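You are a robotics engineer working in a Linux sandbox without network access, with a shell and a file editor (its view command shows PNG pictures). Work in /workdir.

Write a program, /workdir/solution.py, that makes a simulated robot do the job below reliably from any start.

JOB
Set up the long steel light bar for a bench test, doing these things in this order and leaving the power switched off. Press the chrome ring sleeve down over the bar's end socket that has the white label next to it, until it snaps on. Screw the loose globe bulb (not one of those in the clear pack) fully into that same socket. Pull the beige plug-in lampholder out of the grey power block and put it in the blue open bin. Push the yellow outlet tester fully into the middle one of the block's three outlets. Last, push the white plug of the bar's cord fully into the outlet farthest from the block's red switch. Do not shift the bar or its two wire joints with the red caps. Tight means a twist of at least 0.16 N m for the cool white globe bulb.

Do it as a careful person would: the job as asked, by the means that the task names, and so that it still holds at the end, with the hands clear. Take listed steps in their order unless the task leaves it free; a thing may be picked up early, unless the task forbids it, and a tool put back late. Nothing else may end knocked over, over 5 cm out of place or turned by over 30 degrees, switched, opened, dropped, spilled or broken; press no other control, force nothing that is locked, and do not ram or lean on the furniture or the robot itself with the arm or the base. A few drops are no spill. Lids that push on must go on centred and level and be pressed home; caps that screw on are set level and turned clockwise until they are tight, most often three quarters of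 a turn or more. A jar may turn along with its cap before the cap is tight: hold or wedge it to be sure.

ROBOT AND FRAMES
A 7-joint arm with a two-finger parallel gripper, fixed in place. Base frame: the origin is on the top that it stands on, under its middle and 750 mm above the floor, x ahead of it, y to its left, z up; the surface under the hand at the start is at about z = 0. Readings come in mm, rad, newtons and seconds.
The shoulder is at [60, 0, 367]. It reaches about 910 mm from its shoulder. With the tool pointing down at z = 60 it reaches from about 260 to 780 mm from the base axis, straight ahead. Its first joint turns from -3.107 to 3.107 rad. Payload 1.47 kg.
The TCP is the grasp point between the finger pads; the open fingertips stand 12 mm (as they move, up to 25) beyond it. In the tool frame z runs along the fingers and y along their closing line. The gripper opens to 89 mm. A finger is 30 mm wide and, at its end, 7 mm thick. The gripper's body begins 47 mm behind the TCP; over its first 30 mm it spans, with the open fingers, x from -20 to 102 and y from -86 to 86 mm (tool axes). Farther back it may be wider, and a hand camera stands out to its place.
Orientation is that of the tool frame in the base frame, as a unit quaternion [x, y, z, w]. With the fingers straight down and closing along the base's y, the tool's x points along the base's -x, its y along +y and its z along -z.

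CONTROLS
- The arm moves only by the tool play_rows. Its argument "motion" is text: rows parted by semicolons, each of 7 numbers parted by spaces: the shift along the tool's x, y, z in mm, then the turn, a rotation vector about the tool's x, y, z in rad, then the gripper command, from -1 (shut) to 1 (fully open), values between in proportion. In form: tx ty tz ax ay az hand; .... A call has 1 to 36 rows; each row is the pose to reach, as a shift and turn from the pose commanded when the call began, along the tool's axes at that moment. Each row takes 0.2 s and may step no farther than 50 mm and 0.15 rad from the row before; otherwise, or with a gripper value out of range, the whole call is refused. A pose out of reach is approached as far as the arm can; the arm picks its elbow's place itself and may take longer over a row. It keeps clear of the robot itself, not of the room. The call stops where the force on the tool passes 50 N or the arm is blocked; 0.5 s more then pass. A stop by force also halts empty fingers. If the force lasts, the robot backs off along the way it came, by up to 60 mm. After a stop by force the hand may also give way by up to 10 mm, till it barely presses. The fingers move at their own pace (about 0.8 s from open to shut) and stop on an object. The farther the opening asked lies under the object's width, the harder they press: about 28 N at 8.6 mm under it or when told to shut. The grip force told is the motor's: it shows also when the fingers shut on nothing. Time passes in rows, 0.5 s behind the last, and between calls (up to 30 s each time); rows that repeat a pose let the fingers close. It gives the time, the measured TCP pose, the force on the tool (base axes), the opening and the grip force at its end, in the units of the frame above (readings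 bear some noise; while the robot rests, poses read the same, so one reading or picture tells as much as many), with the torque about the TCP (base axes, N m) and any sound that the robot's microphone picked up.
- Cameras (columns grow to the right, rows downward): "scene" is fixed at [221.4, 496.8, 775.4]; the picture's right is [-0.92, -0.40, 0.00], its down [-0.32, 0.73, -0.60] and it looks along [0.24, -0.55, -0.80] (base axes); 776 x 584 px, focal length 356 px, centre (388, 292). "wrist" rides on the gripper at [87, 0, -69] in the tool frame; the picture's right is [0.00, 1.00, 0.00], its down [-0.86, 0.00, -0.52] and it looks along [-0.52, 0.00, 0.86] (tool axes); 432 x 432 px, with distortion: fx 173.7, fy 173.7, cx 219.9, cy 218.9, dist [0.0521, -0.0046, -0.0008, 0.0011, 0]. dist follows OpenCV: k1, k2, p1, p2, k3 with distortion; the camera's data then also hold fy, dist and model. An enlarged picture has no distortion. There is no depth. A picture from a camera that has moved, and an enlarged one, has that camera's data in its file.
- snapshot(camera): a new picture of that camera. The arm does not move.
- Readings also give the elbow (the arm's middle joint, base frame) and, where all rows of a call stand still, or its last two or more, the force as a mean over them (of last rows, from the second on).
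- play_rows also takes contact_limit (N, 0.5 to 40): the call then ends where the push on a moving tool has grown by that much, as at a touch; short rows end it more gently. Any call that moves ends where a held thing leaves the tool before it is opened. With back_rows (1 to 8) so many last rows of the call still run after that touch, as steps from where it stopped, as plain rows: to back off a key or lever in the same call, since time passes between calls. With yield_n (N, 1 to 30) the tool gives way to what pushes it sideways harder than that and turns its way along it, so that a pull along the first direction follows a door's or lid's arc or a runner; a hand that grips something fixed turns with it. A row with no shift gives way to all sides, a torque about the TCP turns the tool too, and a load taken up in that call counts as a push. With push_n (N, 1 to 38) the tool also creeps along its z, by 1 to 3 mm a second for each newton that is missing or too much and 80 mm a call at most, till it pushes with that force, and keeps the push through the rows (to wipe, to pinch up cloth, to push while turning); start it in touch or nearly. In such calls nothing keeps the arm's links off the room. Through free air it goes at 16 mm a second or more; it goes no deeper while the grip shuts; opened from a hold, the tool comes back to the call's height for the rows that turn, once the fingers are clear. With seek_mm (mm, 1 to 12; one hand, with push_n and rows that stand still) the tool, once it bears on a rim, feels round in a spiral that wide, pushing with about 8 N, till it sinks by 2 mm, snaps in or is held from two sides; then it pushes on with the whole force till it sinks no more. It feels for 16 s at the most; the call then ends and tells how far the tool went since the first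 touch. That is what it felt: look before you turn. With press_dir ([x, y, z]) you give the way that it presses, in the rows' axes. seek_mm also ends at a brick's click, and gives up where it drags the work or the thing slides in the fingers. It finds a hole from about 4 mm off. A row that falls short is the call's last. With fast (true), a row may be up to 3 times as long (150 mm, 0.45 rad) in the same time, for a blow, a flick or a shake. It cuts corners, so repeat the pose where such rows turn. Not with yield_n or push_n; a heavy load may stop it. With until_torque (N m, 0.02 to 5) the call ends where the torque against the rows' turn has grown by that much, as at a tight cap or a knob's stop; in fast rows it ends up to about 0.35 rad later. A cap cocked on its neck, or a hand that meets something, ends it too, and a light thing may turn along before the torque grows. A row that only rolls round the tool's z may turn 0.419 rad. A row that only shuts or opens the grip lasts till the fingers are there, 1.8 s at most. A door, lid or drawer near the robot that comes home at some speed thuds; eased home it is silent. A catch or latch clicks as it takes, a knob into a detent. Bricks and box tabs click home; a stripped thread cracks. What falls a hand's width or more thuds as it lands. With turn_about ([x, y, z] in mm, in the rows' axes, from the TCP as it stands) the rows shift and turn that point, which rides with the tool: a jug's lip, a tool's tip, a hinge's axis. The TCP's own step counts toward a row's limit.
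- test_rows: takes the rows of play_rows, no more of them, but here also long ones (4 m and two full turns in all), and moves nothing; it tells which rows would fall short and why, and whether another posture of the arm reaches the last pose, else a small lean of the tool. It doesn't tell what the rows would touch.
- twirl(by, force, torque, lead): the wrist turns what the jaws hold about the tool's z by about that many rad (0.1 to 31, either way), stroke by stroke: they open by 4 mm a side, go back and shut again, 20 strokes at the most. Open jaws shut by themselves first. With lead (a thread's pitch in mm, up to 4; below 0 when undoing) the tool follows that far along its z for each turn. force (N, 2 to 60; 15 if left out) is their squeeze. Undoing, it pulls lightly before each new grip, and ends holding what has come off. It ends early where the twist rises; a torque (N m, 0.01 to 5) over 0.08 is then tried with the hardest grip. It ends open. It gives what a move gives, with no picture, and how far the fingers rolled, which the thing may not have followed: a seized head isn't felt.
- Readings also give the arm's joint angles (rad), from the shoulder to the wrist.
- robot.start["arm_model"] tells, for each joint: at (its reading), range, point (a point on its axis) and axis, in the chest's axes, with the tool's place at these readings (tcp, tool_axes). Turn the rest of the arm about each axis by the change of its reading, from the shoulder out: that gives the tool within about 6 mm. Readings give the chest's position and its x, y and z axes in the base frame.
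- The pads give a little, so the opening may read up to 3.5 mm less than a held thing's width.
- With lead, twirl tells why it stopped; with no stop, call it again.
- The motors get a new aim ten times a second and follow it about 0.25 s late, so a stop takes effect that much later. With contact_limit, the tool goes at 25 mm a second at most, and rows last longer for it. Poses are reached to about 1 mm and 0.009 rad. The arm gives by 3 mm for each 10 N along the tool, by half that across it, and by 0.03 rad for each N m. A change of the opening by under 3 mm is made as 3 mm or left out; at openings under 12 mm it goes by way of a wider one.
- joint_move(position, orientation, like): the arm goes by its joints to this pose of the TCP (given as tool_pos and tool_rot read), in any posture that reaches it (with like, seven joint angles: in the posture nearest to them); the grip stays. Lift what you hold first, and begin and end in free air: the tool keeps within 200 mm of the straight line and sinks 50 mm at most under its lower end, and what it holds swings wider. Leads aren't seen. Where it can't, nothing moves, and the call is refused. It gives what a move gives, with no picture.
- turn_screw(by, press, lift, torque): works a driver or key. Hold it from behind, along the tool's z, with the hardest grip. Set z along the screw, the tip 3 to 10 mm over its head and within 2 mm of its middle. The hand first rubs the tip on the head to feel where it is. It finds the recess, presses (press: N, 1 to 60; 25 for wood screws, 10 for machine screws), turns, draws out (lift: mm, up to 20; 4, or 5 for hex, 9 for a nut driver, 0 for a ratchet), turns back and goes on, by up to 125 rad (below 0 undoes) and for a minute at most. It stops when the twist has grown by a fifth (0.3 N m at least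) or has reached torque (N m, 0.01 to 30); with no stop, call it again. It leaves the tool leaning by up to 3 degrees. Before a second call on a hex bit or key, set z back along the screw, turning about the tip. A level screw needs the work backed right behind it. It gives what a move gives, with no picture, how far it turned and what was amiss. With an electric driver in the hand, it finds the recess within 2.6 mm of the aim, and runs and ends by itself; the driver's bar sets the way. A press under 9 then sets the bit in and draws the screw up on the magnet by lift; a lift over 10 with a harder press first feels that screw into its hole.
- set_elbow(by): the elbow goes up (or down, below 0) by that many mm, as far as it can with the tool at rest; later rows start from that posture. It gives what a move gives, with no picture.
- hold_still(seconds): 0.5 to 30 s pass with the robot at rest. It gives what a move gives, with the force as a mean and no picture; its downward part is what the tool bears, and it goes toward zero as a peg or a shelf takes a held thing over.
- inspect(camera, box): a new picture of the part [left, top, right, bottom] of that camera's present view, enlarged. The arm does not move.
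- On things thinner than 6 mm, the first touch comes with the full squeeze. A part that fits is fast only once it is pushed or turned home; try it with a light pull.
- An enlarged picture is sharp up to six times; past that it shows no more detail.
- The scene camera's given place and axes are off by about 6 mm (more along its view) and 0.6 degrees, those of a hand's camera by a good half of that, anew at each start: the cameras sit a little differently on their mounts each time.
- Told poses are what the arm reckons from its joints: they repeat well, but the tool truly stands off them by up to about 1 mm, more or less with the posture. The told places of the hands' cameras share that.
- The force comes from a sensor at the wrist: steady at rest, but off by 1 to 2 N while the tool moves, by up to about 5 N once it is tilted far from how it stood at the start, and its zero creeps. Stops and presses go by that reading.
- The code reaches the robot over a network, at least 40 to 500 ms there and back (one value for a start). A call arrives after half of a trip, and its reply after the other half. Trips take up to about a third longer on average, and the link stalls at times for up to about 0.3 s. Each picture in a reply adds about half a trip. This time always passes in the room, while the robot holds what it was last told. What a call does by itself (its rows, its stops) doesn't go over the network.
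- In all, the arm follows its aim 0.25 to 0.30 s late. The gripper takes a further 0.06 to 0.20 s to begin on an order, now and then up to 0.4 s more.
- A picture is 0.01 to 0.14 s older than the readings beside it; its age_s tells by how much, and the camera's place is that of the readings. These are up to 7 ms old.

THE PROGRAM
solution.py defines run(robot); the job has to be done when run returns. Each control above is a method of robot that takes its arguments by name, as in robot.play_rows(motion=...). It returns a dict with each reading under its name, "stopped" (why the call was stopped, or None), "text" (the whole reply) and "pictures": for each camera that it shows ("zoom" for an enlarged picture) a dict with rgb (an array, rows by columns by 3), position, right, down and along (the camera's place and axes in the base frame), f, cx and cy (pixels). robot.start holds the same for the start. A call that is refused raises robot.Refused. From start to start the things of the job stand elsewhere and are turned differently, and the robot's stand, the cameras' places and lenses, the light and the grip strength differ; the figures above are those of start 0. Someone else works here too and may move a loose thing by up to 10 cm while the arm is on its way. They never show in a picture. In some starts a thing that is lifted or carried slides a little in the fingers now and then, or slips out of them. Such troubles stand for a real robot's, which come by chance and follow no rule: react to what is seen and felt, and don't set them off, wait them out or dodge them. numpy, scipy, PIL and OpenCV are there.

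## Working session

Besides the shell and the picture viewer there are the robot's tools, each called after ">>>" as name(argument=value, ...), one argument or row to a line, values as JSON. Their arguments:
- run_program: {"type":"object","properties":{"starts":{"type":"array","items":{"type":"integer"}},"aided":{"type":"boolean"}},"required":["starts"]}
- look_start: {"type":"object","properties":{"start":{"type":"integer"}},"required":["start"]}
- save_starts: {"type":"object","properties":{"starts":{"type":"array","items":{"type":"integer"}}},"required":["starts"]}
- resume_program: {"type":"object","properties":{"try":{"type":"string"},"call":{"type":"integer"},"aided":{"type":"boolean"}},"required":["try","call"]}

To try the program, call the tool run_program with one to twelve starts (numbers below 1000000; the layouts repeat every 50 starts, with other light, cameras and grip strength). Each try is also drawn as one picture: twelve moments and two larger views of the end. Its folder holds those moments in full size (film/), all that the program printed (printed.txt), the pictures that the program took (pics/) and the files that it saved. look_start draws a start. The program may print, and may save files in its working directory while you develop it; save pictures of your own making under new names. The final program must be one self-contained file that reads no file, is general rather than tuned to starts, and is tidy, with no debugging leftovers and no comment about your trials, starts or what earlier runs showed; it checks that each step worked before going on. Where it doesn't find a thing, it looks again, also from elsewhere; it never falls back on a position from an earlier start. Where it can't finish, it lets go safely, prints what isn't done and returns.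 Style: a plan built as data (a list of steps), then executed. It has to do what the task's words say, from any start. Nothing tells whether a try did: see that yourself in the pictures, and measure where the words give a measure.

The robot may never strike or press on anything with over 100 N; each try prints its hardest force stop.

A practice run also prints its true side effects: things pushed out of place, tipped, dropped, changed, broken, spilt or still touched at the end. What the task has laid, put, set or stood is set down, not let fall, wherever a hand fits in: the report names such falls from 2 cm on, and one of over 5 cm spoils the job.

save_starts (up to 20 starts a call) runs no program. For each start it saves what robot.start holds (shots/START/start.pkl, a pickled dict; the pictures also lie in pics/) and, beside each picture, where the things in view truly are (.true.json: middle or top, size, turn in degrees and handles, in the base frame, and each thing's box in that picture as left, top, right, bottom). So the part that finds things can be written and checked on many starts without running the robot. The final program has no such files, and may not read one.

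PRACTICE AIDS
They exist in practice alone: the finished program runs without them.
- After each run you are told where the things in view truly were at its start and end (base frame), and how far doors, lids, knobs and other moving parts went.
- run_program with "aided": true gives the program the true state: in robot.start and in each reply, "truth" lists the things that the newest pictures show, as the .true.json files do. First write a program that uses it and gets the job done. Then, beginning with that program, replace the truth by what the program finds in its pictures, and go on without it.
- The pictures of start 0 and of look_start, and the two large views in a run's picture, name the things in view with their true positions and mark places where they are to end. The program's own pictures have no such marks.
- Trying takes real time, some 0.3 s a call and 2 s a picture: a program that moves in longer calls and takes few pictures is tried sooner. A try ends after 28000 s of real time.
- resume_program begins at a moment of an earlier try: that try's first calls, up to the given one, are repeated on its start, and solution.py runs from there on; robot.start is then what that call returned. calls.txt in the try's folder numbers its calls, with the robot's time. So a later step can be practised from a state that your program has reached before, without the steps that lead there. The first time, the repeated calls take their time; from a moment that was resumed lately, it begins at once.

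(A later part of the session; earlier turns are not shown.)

View /workdir/v/s.png

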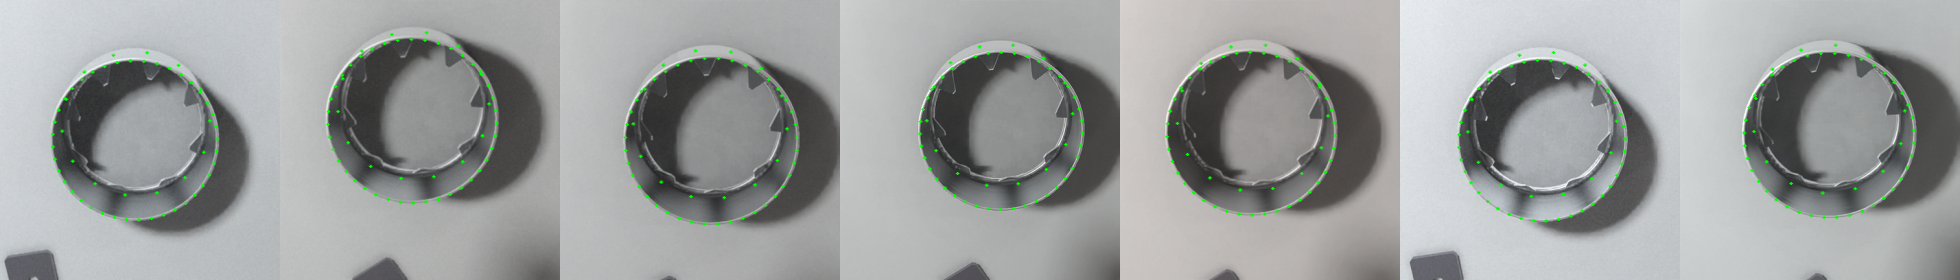

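```bash
cd /workdir && ls && wc -l src/*.py && cat build.sh && cat src/1_geometry.py && cat src/2_arm.py
```

```text
__pycache__
base.py
build.sh
dev.py
dv.py
exp.py
exp_collect.py
kin.py
lib.py
mont.py
mounts.pkl
om.py
pics
runs
sh.sh
shots
show.py
solution.py
sp.py
src
start0
t1.py
t2.py
t3.py
t4.py
tab.py
tab2.py
tab3.py
v
vis.py
  103 src/1_geometry.py
  275 src/2_arm.py
  289 src/3_eye.py
  102 src/4_things.py
  769 total
#!/bin/bash
# build.sh final | dev | exp
cd /workdir
case $1 in
 final) cat src/*.py > solution.py;;
 dev) cat src/*.py dev.py > solution.py; [ -f hooks.py ] && cat hooks.py >> solution.py;;
 exp) cat src/*.py exp.py dev.py > solution.py; [ -f hooks.py ] && cat hooks.py >> solution.py;;
esac
cat src/*.py > lib.py
python -m py_compile solution.py && wc -l solution.py
"""Sets up a steel light bar for a bench test.

The hand camera finds every thing; the arm then works through the list of
steps in build_plan(). Lengths are in mm, forces in N and named angles in
degrees. All places are in the base frame unless a thing's own frame is named.
"""
import itertools
from collections import namedtuple

import cv2
import numpy as np
from scipy import ndimage, optimize
from scipy.spatial.transform import Rotation

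UP = np.array([0.0, 0.0, 1.0])
norm = np.linalg.norm


class Trouble(Exception):
    """Something did not go as it should; the step may be tried again."""


# ---------------------------------------------------------------- geometry

def unit(v):
    v = np.asarray(v, float)
    return v / np.maximum(norm(v, axis=-1, keepdims=True), 1e-9)


def level(azimuth):
    """The level direction with this azimuth."""
    return np.array([np.cos(np.radians(azimuth)), np.sin(np.radians(azimuth)), 0.0])


def azimuth_of(v):
    return np.degrees(np.arctan2(v[1], v[0]))


def wrapped(angle):
    return (angle + 180) % 360 - 180


def turn(axis, angle):
    return cv2.Rodrigues(unit(axis) * np.radians(angle))[0]


def turn_vector(R):
    return Rotation.from_matrix(R).as_rotvec()


def axes_from(z, x):
    """The rotation with this z axis whose x axis lies nearest to x."""
    z = unit(z)
    x = unit(x - z * (z @ x))
    return np.column_stack([x, np.cross(z, x), z])


def pointing_down(azimuth, tilt=0.0):
    """Tool axes with the camera on the side of azimuth and the fingers tilted to that side."""
    return turn(UP, azimuth) @ turn([0, 1, 0], -tilt) @ np.diag([1.0, -1.0, -1.0])


def grid(*spans):
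    return np.array(list(itertools.product(*spans)), float)


class Pose:
    """A position and a rotation. Calling it takes points from its frame to the outer one."""

    def __init__(self, p=(0, 0, 0), R=np.eye(3)):
        self.p, self.R = np.array(p, float), np.array(R, float)

    def __call__(self, points):
        return np.asarray(points, float) @ self.R.T + self.p

    def __matmul__(self, other):
        return Pose(self(other.p), self.R @ other.R)

    def local(self, points):
        return (np.asarray(points, float) - self.p) @ self.R

    def inverse(self):
        return Pose(-self.p @ self.R, self.R.T)

    def moved(self, shift):
        return Pose(self.p + shift, self.R)

    def raised(self, height):
        return self.moved(height * UP)

    def backed(self, distance):
        return self.moved(-distance * self.R[:, 2])

    def angle_to(self, other):
        return np.degrees(norm(turn_vector(self.R.T @ other.R)))

    @property
    def yaw(self):
        return azimuth_of(self.R[:, 0])


def standing(x, y, z=0.0, yaw=0.0):
    return Pose([x, y, z], turn(UP, yaw))


# ---------------------------------------------------------------- the arm and the room

FULL_OPENING = 88.9
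WRIST_LENGTH = 247.0        # from the TCP back to the wrist's bend
LEAST_ELBOW_BEND = 0.82     # rad; the elbow jams where it is stretched straight
HAND_POINTS = np.array(     # corners of the gripper's body and its camera, tool frame
    [(x, side * y, z) for side in (1, -1) for x, y, z in [
        (20, 30, -47), (-20, 30, -47), (38, 45, -80), (-38, 45, -80), (60, 21, -55),
        (100, 21, -61), (116, 21, -87), (90, 21, -110), (-65, 25, -110), (-65, 25, -150)]], float)


def tip_length(width):
    """How far the fingertips stand beyond the TCP at this opening."""
    return np.sqrt(55 ** 2 - (width / 2 - 9) ** 2) - 30


class Kinematics:
    """Joint angles to tool pose and back."""

    def __init__(self, start):
        model, chest = start["arm_model"], np.array(start["chest position"])
        self.rest = np.array(model["at"])
        self.low, self.high = np.array(model["range"]).T
        self.low[3] = LEAST_ELBOW_BEND
        self.points, self.axes = np.array(model["point"]) + chest, unit(model["axis"])
        self.tool = Pose(np.array(model["tcp"]) + chest, np.array(model["tool_axes"]).T)
        self.shoulder = self.points[1]

    def forward(self, q):
        """The tool's pose, and a point and the direction of each joint's axis."""
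        turns = Rotation.from_rotvec(self.axes * (q - self.rest)[:, None]).as_matrix()
        R, t = np.eye(3), np.zeros(3)
        points, axes = np.empty((2, 7, 3))
        for i in range(7):
            points[i], axes[i] = R @ self.points[i] + t, R @ self.axes[i]
            R = R @ turns[i]
            t = points[i] - R @ self.points[i]
        return Pose(t, R) @ self.tool, points, axes

    def solve(self, pose, q):
        """The posture near q that reaches the pose with the elbow up, or None."""
        for attempt in range(45):
            tool, points, axes = self.forward(q)
            miss = np.r_[(pose.p - tool.p) / 300, cv2.Rodrigues(pose.R @ tool.R.T)[0].ravel()]
            jacobian = np.vstack([np.cross(axes, tool.p - points).T / 300, axes.T])
            inverse = np.linalg.solve(jacobian @ jacobian.T + 1e-3 * np.eye(6), jacobian).T
            step = inverse @ miss
            if attempt < 25:
                ease = np.clip(q, self.low + 0.3, self.high - 0.3) - q
                ease[2] -= 0.5 * q[2]
                step += 0.8 * (ease - inverse @ jacobian @ ease)
            size = np.abs(step).max()
            if size < 0.01 and np.abs(miss).max() < 0.002:
                return q
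            q = np.clip(q + step * min(1, 0.5 / max(size, 1e-9)), self.low + 0.03, self.high - 0.03)
        return None

    def postures(self, pose):
        """The different postures that reach a pose."""
        wrist = pose.backed(WRIST_LENGTH).p - self.shoulder
        found = []
        if norm(wrist) > 780:
            return found
        for twist, bend in (0, 1.2), (1.3, 1.0), (-1.3, 1.0), (0, -0.6):
            seed = np.array([np.arctan2(wrist[1], wrist[0]), 0, 0, 2.1, twist, bend, 0])
            x = self.forward(seed)[0].R.T @ pose.R[:, 0]
            roll = np.arctan2(x[1], x[0])
            for seed[6] in [roll] if abs(roll) < 2.2 else [2.6, -2.6]:
                q = self.solve(pose, seed.copy())
                if q is not None and all(np.abs(q - other).max() > 0.3 for other in found):
                    found.append(q)
        return found

    def strain(self, q):
        """Grows toward the joints' ends and with a swung-out elbow."""
        room = np.minimum(q - self.low, self.high - q)
        room[3] += 0.2
        return 12 * (np.maximum(0.5 - room, 0) ** 2).sum() + 0.5 * q[2] ** 2 + 0.1 * (q[4] ** 2 + q[6] ** 2)


class Room:
    """What the arm has to keep clear of, as named boxes with rounded edges."""

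    def __init__(self):
        self.solids = {}
        self.put("table", Pose(), (-2000, -2000, -100), (2000, 2000, 0))

    def put(self, name, pose, low, high, rounding=0.0):
        self.solids[name] = pose, np.array(low, float), np.array(high, float), rounding

    def remove(self, name):
        self.solids.pop(name, None)

    def gaps(self, points, skip=()):
        """Each point's distance from the nearest solid."""
        gaps = np.full(len(points), np.inf)
        for name, (pose, low, high, rounding) in self.solids.items():
            if name not in skip:
                local = pose.local(points)
                beyond = np.maximum(low - local, local - high)
                gap = norm(np.maximum(beyond, 0), axis=1) + np.minimum(beyond.max(axis=1), 0)
                gaps = np.minimum(gaps, gap - rounding)
        return gaps


class Arm:
    """Plans and makes the moves, and keeps the newest readings."""

    def __init__(self, robot):
        self.robot, self.kin, self.room = robot, Kinematics(robot.start), Room()
        self.take(robot.start)
        self.opening = self.width if self.reply["finger_force"] < 5 else 0.0
        self.room.put("column", Pose(self.kin.shoulder), (0, 0, -400), (0, 0, 30), 70)
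        self.room.put("stand", Pose(), (-145, -218, 0), (135, 218, 100))
        eye = np.array(robot.start["pictures"]["scene"]["position"])
        post = np.array([-105, np.sign(eye[1]) * 170, eye[2] + 40])
        self.room.put("post", Pose(post), (0, 0, -1000), (0, 0, 0), 30)
        self.room.put("boom", Pose(post, axes_from(eye - post, UP)), (0, 0, 0), (0, 0, norm(eye - post)), 45)

    def take(self, reply):
        self.reply = reply
        self.pose = Pose(reply["tool_pos"], Rotation.from_quat(reply["tool_rot"]).as_matrix())
        self.q, self.width = np.array(reply["joint angles"]), reply["gripper_width"]
        self.force, self.moment = np.array(reply["contact_force"]), np.array(reply["moment"])
        return reply

    # Planning

    def hand_gap(self, pose, opening, skip=()):
        """The least distance between the hand and the room; fingertips may go near the table."""
        half, tip = opening / 2, tip_length(opening)
        fingers = [(x, side * (half + out), z) for x in (-15, 0, 15) for side in (1, -1)
                   for out, z in ((7, tip), (12, tip - 35), (28, -30), (42, -55))]
        gaps = self.room.gaps(pose(np.vstack([HAND_POINTS, fingers])), (*skip, "table"))
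        wrist = self.room.gaps(pose([(0, 0, -z) for z in (120, 160, 200, WRIST_LENGTH)]), skip) - 46
        return min(gaps.min(), wrist.min(), pose(HAND_POINTS)[:, 2].min())

    def link_gap(self, q, skip=()):
        """The least distance between the forearm and the room."""
        points = self.kin.forward(q)[1]
        forearm = np.linspace(points[3], points[4], 7)
        return min(self.room.gaps(forearm[:4], (*skip, "column")).min(),
                   self.room.gaps(forearm[4:], skip).min()) - 55

    def rate(self, path, opening, skip=()):
        """The cost and the first posture of the best way to follow these poses in one go."""
        best = np.inf, None
        gap = min(self.hand_gap(pose, opening, skip) for pose in path)
        if gap < 3:
            return best
        for first in self.kin.postures(path[0]):
            q, worst, least = first, 0.0, gap
            for pose in path:
                before, q = q, self.kin.solve(pose, q)
                if q is None or np.abs(q - before).max() > 1.7:
                    break
                worst, least = max(worst, self.kin.strain(q)), min(least, self.link_gap(q, skip) + 3)
            else:
                cost = worst + max(0.0, 20 - least) / 10 + 0.01 * ((first - self.q) ** 2).sum()
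                if least >= 3 and cost < best[0]:
                    best = cost, first
        return best

    def choose(self, options, opening, skip=(), good=0.5):
        """Picks among (penalty, paths, label); gives the label and its first path's posture.

        Every path of an option has to be within reach. A cost within `good` of
        the best that could still come ends the search.
        """
        best = np.inf, None, None
        for penalty, paths, label in sorted(options, key=lambda option: option[0]):
            if penalty + good >= best[0]:
                break
            total, postures = penalty, []
            for path in paths:
                cost, q = self.rate(path, opening, skip)
                total += cost / len(paths)
                postures.append(q)
                if total >= best[0]:
                    break
            else:
                best = total, label, postures[0]
        if best[2] is None:
            raise Trouble("no way to reach it")
        return best[1:]

    def travel_gap(self, q):
        tool = self.kin.forward(q)[0]
        load = self.room.gaps(tool([(0, 0, 30)]))[0] - 35
        return min(self.hand_gap(tool, self.width), self.link_gap(q), load)

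    def is_free(self, a, b):
        """Whether the joints can go straight from posture a to posture b."""
        needed = min(25, self.travel_gap(a) - 4, self.travel_gap(b) - 4)
        count = int(np.abs(b - a).max() / 0.1) + 3
        return all(self.travel_gap(q) >= needed for q in np.linspace(a, b, count)[1:-1])

    def route(self, goal):
        """Postures that lead to the goal, by way of raised ones where the straight way is blocked."""
        def raised(q):
            return np.array([q[0], -0.45, 0, 2.6, 0, 1.0, q[6]])

        here = self.q
        routes = [[], [raised((here + goal) / 2)], [raised(here)], [raised(goal)], [raised(here), raised(goal)]]
        lifted = np.array([0, -0.3, 0, 0, 0, 0, 0])
        routes += [[here + lifted, goal + lifted], [here + lifted, raised(here), raised(goal), goal + lifted]]
        for between in routes:
            stops = [here, *between, goal]
            if all(self.is_free(a, b) for a, b in zip(stops, stops[1:])):
                return stops
        raise Trouble("no free way for the arm")

    # Moving

    def travel(self, pose, goal):
        """Goes through free air to a pose, in the given posture."""
        stops = self.route(goal)
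        postures = [q for a, b in zip(stops, stops[1:])
                    for q in np.linspace(a, b, int(np.abs(b - a)[:6].max() / 0.6) + 2)[1:]]
        for q in postures:
            tool = pose if q is postures[-1] else self.kin.forward(q)[0]
            quaternion = Rotation.from_matrix(tool.R).as_quat()
            try:
                self.take(self.robot.joint_move(position=tool.p.tolist(), orientation=quaternion.tolist(),
                                                like=q.tolist()))
            except self.robot.Refused as refusal:
                raise Trouble(f"a move was refused: {refusal}") from None
            if self.reply["stopped"]:
                raise Trouble(f"a move was stopped: {self.reply['stopped']}")

    def play(self, rows, **options):
        """Plays rows of a shift and a turn along the tool's axes, with the present grip."""
        hand = np.clip(2 * self.opening / FULL_OPENING - 1, -1, 1)
        motion = "; ".join(" ".join(f"{value:.4f}" for value in (*row, hand)) for row in rows)
        return self.take(self.robot.play_rows(motion=motion, **options))

    def rows_through(self, poses, stride):
        rows = [np.zeros(6)]
        for pose in poses:
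            end = np.r_[self.pose.local(pose.p), turn_vector(self.pose.R.T @ pose.R)]
            change = end - rows[-1]
            count = int(max(norm(change[:3]) / stride, norm(change[3:]) / min(0.13, stride / 150))) + 1
            rows += list(np.linspace(rows[-1], end, count + 1)[1:])
        return rows[1:]

    def line(self, pose, stride=40.0, touch=None):
        """Goes straight to a pose. With touch, a push of that size ends it; tells whether one did."""
        options = {"contact_limit": touch} if touch else {}
        while True:
            rows = self.rows_through([pose], stride)
            stopped = self.play(rows[:36], **options)["stopped"]
            if stopped:
                return True
            if "out of reach" in self.reply["text"] and norm(self.pose.p - pose.p) > 3:
                raise Trouble("the arm fell short of a pose")
            if len(rows) <= 36:
                return False

    def settle(self, pose, within=0.4):
        """Takes out what is left between the tool and a pose close by."""
        for _ in range(4):
            if norm(self.pose.p - pose.p) < within and self.pose.angle_to(pose) < 0.5:
                return
            self.line(pose, stride=10)

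    def grip(self, opening):
        """Sets the opening (0 shuts the fingers on what lies between them) and gives the width."""
        self.opening = opening
        self.play(np.zeros((2, 6)))
        return self.width

    def heard(self, sound):
        return any("heard" in line and sound in line for line in self.reply["text"].splitlines())
```

```bash
cd /workdir && cat src/3_eye.py
```

```text
# ---------------------------------------------------------------- outlines
# A part of an outline takes camera places (n, 3) in the thing's frame and gives
# edge points (n, m, 3), the edges' directions there and which of them count.

def drawn(points, directions):
    def part(eyes):
        shape = (len(eyes), len(points), 3)
        return np.broadcast_to(points, shape), np.broadcast_to(directions, shape), np.ones(shape[:2], bool)
    return part


def segment(a, b, count):
    points = np.linspace(a, b, 2 * count + 1)[1::2]
    return drawn(points, np.tile(unit(np.subtract(b, a)), (count, 1)))


def ring(centre, radius, count):
    outward = np.array([level(angle) for angle in np.arange(count) * 360 / count])
    return drawn(centre + radius * outward, np.cross(UP, outward))


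def rectangle(centre, half_x, half_y, count, corner=0.0):
    """The four sides of a level rectangle, short of its rounded corners."""
    x, y = half_x - corner, half_y - corner
    return [segment(np.add(centre, a), np.add(centre, b), count) for side in (1, -1) for a, b in (
        ((side * half_x, -y, 0), (side * half_x, y, 0)), ((-x, side * half_y, 0), (x, side * half_y, 0)))]


def ball(radius, count):
    angles = (np.arange(count) * 2 * np.pi / count)[:, None]

    def part(eyes):
        distance = np.maximum(norm(eyes, axis=1), 1.1 * radius)[:, None, None]
        toward = eyes[:, None] / distance
        u = unit(np.cross(toward, [0.1, 1, 0]))
        outward = u * np.cos(angles) + np.cross(toward, u) * np.sin(angles)
        near = radius / distance
        points = radius * (near * toward + np.sqrt(1 - near ** 2) * outward)
        return points, np.cross(toward, outward), np.ones(points.shape[:2], bool)
    return part


def brick(low, high, rounding, spacing):
    """The silhouette of a box with rounded edges; a rod is a box that is all rounding."""
    low, high = np.add(low, rounding), np.subtract(high, rounding)
    points, directions, faces = [], [], []
    for axis in np.nonzero(high - low > 1)[0]:
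        others = np.eye(3)[[axis - 1, axis - 2]]
        for signs in grid((1, -1), (1, -1)):
            normals = others * signs[:, None]
            count = max(1, round((high - low)[axis] / spacing))
            for place in np.linspace(low[axis], high[axis], 2 * count + 1)[1::2]:
                point = np.where(normals.sum(axis=0) > 0, high, low)
                point[axis] = place
                points.append(point), directions.append(np.eye(3)[axis]), faces.append(normals)
    points, directions, faces = np.array(points), np.array(directions), np.array(faces)

    def part(eyes):
        sight = eyes[:, None] - points
        outward = unit(np.cross(sight, directions))
        outward *= np.sign((outward * faces.sum(axis=1)).sum(axis=2, keepdims=True))
        grazed = (sight * faces[:, 0]).sum(axis=2) * (sight * faces[:, 1]).sum(axis=2) < 0
        return points + rounding * outward, np.broadcast_to(directions, sight.shape), grazed
    return part


class Outline:
    """The edges that a thing shows. `core` is a box inside it that hides what lies behind."""

    def __init__(self, parts, size, core=None, tinted=False):
        self.parts, self.size, self.core, self.tinted = parts, size, core, tinted

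    def seen_from(self, eyes):
        points, directions, shown = (np.concatenate(arrays, axis=1)
                                     for arrays in zip(*(part(eyes) for part in self.parts)))
        if self.core is not None:
            sight = eyes[:, None] - points + 1e-6
            a, b = ((np.array(corner) - points) / sight for corner in self.core)
            shown = shown & (np.maximum(np.minimum(a, b).max(axis=2), 0) > np.maximum(a, b).min(axis=2))
        return points, directions, shown


# ---------------------------------------------------------------- pictures

class View:
    """A picture with its camera; `mount` corrects the camera's told place on the tool."""

    def __init__(self, picture, tool, width, mount):
        self.rgb, self.tool, self.width = picture["rgb"], tool, width
        axes = np.column_stack([picture["right"], picture["down"], picture["along"]])
        self.told = tool.inverse() @ Pose(picture["position"], axes)
        self.focal = np.array([picture["f"], picture.get("fy", picture["f"])])
        self.centre = np.array([picture["cx"], picture["cy"]]) - 0.5
        self.distortion = np.array(picture.get("dist", np.zeros(5)), float)
        self.set_mount(mount)
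        self.clear = self.clear_of_hand()
        self.fields = {}

    def set_mount(self, mount):
        self.camera = self.tool @ mount @ self.told

    def project(self, points):
        """Pixel places of points; those behind the camera land far outside."""
        local = self.camera.local(points)
        depth = np.maximum(local[..., 2], 1e-3)
        x, y = np.clip(local[..., 0] / depth, -2, 2), np.clip(local[..., 1] / depth, -2, 2)
        k1, k2, p1, p2, _ = self.distortion
        r = x * x + y * y
        gain = 1 + k1 * r + k2 * r * r
        return self.centre + self.focal * np.stack([x * gain + 2 * p1 * x * y + p2 * (r + 2 * x * x),
                                                    y * gain + 2 * p2 * x * y + p1 * (r + 2 * y * y)], axis=-1)

    def clear_of_hand(self):
        """1 where the picture shows the room, 0 where the gripper is in the way."""
        clear = np.ones(self.rgb.shape[:2], np.float32)
        half, tip = self.width / 2, tip_length(self.width)
        pieces = [grid((-30, 28), (-62, 62), (-70, -46))]
        for side in 1, -1:
            pieces.append(grid((-16, 16), side * (half + np.array([-1, 13])), (tip + 1.5, tip - 40)))
            pieces.append(np.vstack([grid((-17, 17), side * (half + np.array([2, 26])), (tip - 32, tip - 55)),
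                                     grid((-17, 17), side * np.array([20, half + 45]), (-60,))]))
        for piece in pieces:
            cv2.fillConvexPoly(clear, cv2.convexHull(self.project(self.tool(piece)).astype(np.int32)), 0)
        return clear

    def logs(self, blur):
        return cv2.GaussianBlur(np.log(self.rgb.astype(np.float32) + 14), (0, 0), blur)

    def edges(self, tinted, spread):
        """How clearly an edge runs through each pixel, as a vector at twice the edge's angle."""
        if (tinted, spread) not in self.fields:
            if spread:
                field = cv2.GaussianBlur(self.edges(tinted, 0), (0, 0), spread) * np.hypot(1, spread / 1.5)
                field[..., 2] = self.clear
            else:
                blur = 0.8 if self.distortion.any() else 1.3
                logs = self.logs(blur)
                if tinted:
                    logs = logs - 0.85 * logs.mean(axis=2, keepdims=True)
                dy, dx = np.gradient(logs, axis=(0, 1))
                xx, yy, xy = (dx * dx).sum(axis=2), (dy * dy).sum(axis=2), (dx * dy).sum(axis=2)
                scale = cv2.dilate(xx + yy, np.ones((5, 5))) + 5 * np.median(xx + yy) + 1e-6
                field = np.dstack([(yy - xx) / scale, -2 * xy / scale, np.ones_like(xx)]) * self.clear[..., None]
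            self.fields[tinted, spread] = field.astype(np.float32)
        return self.fields[tinted, spread]

    def agreement(self, outline, places, rotations, slack):
        """For each trial pose: the edge strength along the outline, its length in view and in all."""
        eyes = np.einsum("nji,nj->ni", rotations, self.camera.p - places)
        points, directions, shown = outline.seen_from(eyes)
        turned = rotations.transpose(0, 2, 1)
        points = points @ turned + places[:, None]
        pixels = self.project(points)
        dx, dy = np.moveaxis(unit(self.project(points + 0.1 * directions @ turned) - pixels), 2, 0)
        spread = slack * self.focal[0] / np.median(norm(eyes, axis=1))
        field = self.edges(outline.tinted, 0 if spread < 0.6 else 2 ** (round(2 * np.log2(spread)) / 2))
        field = cv2.remap(field, pixels.astype(np.float32), None, cv2.INTER_LINEAR)
        weight = shown * field[..., 2]
        strength = field[..., 0] * (dx * dx - dy * dy) + field[..., 1] * 2 * dx * dy
        return (strength * weight).sum(axis=1), weight.sum(axis=1), shown.sum(axis=1)

    def from_above(self, image, centre, span, pitch):
        """An image of this view laid out on a level square round centre, and each cell's place."""
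        steps = np.arange(-span, span + pitch, pitch)
        places = centre + np.dstack(np.meshgrid(steps, steps, [0.0], indexing="ij"))
        return cv2.remap(image, self.project(places).astype(np.float32), None, cv2.INTER_LINEAR), places

    def patches(self, colour, centre, span):
        """The middles of the patches of a colour at centre's height, largest first."""
        logs = self.logs(0.7)
        tints = np.dstack([logs[..., 0] - logs[..., 1], logs[..., 1] - logs[..., 2]])
        tints -= np.clip(np.median(tints, axis=(0, 1)), -0.1, 0.1)
        coloured = np.all((tints > colour.low) & (tints < colour.high), axis=2) * self.clear
        pitch = span / 200
        cells, places = self.from_above(coloured, centre, span, pitch)
        labels, count = ndimage.label(ndimage.binary_dilation(cells > 0.5, iterations=int(colour.gap / pitch) + 1))
        labels[cells <= 0.5] = 0
        areas = np.bincount(labels.ravel(), minlength=count + 1)[1:] * pitch ** 2
        return [places[labels == i + 1].mean(axis=0) for i in np.argsort(-areas) if colour.least < areas[i] < colour.most]


Match = namedtuple("Match", "pose score")


def scores_of(outline, views, places, rotations, slack):
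    scores = []
    for first in range(0, len(places), 2000):
        batch = slice(first, first + 2000)
        strength, seen, whole = np.sum([view.agreement(outline, places[batch], rotations[batch], slack)
                                        for view in views], axis=0)
        scores.append(strength / np.maximum(seen, 0.6 * whole / len(views) + 1e-6))
    return np.concatenate(scores)


def fit(outline, views, guess, reach, step, finest=0.1, axes=np.eye(3), keep=4):
    """The poses near a guess at which an outline lies best on the pictures' edges, best first.

    reach gives how far to search along and about the three axes; the search
    starts with trials `step` apart and narrows down on the `keep` best.
    """
    scale = np.repeat([1, np.radians(1) * outline.size], 3)
    reach = np.array(reach, float) * scale
    free = reach > 0
    trials = grid(*(np.arange(-np.ceil(r / step), np.ceil(r / step) + 1) * step for r in reach))
    around = grid(*((-1, 0, 1) if f else (0,) for f in free))

    def rated(trials):
        places = guess.p + trials[:, :3] @ axes.T
        rotations = Rotation.from_rotvec(trials[:, 3:] @ axes.T / outline.size).as_matrix() @ guess.R
        return scores_of(outline, views, places, rotations, max(0.55 * step, 0.2)), places, rotations

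    scores, leaders = rated(trials)[0], []
    while len(leaders) < keep and scores.max() > -np.inf:
        leaders.append(trials[scores.argmax()])
        scores[np.abs(trials - leaders[-1]).max(axis=1) < 2.5 * step] = -np.inf
    leaders = np.array(leaders)
    while step > finest:
        step /= 2
        for _ in range(6):
            trials = leaders[:, None] + step * around
            best = rated(trials.reshape(-1, 6))[0].reshape(len(leaders), -1).argmax(axis=1)
            leaders = trials[np.arange(len(leaders)), best]
            if not around[best].any():
                break
    scores, places, rotations = rated(leaders)
    return [Match(Pose(places[i], rotations[i]), scores[i]) for i in np.argsort(-scores)]


def best_of(matches):
    return max(matches, key=lambda match: match.score, default=Match(None, 0.0))


class Eye:
    """The hand camera."""

    def __init__(self, arm):
        self.arm, self.mount = arm, Pose()
        self.lens = self.view_of(arm.robot.start, "wrist")

    def view_of(self, reply, name):
        return View(reply["pictures"][name], self.arm.pose, self.arm.width, self.mount)

    def wide(self):
        return self.view_of(self.arm.robot.snapshot(camera="wrist"), "wrist")

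    def zoom(self, point, radius):
        """An enlarged picture of what lies within radius of a point."""
        self.lens.tool = self.arm.pose
        self.lens.set_mount(self.mount)
        size = self.lens.rgb.shape[0]
        middle = self.lens.project(point)
        half = np.clip(self.lens.focal[0] * radius / max(self.lens.camera.local(point)[2], 1), 36, size / 2)
        u, v = np.clip(middle, half, size - half)
        box = [int(u - half), int(v - half), int(u + half), int(v + half)]
        return self.view_of(self.arm.robot.inspect(camera="wrist", box=box), "zoom")

    def pose_to_see(self, point, distance, azimuth, slant=0.0):
        """The tool pose from which the camera looks at a point, slanted from azimuth's side."""
        told = self.lens.told
        inward = np.degrees(np.arctan2(-told.R[0, 2], told.R[2, 2]))
        R = pointing_down(azimuth, inward - slant)
        return Pose(point - R @ told([0, 0, distance]), R)


def calibrate(outline, views, poses, height):
    """The camera's mount, and the place of a flat thing at this height, that make all views agree.

    poses tells where the thing seems to be in each view.
    """
    marks = outline.seen_from(1000 * UP[None])[0][0]
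    seen = [view.project(pose(marks)) for view, pose in zip(views, poses)]
    pivot = Pose(views[0].told.p)

    def unpack(x):
        mount = pivot @ Pose(x[:3], Rotation.from_rotvec(x[3:6], degrees=True).as_matrix()) @ pivot.inverse()
        return mount, standing(*x[6:])

    def misses(x):
        mount, pose = unpack(x)
        out = [x[:3] / 4, x[3:6] / 0.5, [(x[8] - height) / 0.5]]
        for view, pixels in zip(views, seen):
            view.set_mount(mount)
            millimetres = norm(view.camera.p - pose.p) / view.focal[0]
            out.append((view.project(pose(marks)) - pixels).ravel() * millimetres / np.sqrt(len(marks)) / 0.15)
        return np.concatenate(out)

    return unpack(optimize.least_squares(misses, np.r_[np.zeros(6), poses[0].p, poses[0].yaw]).x)
```

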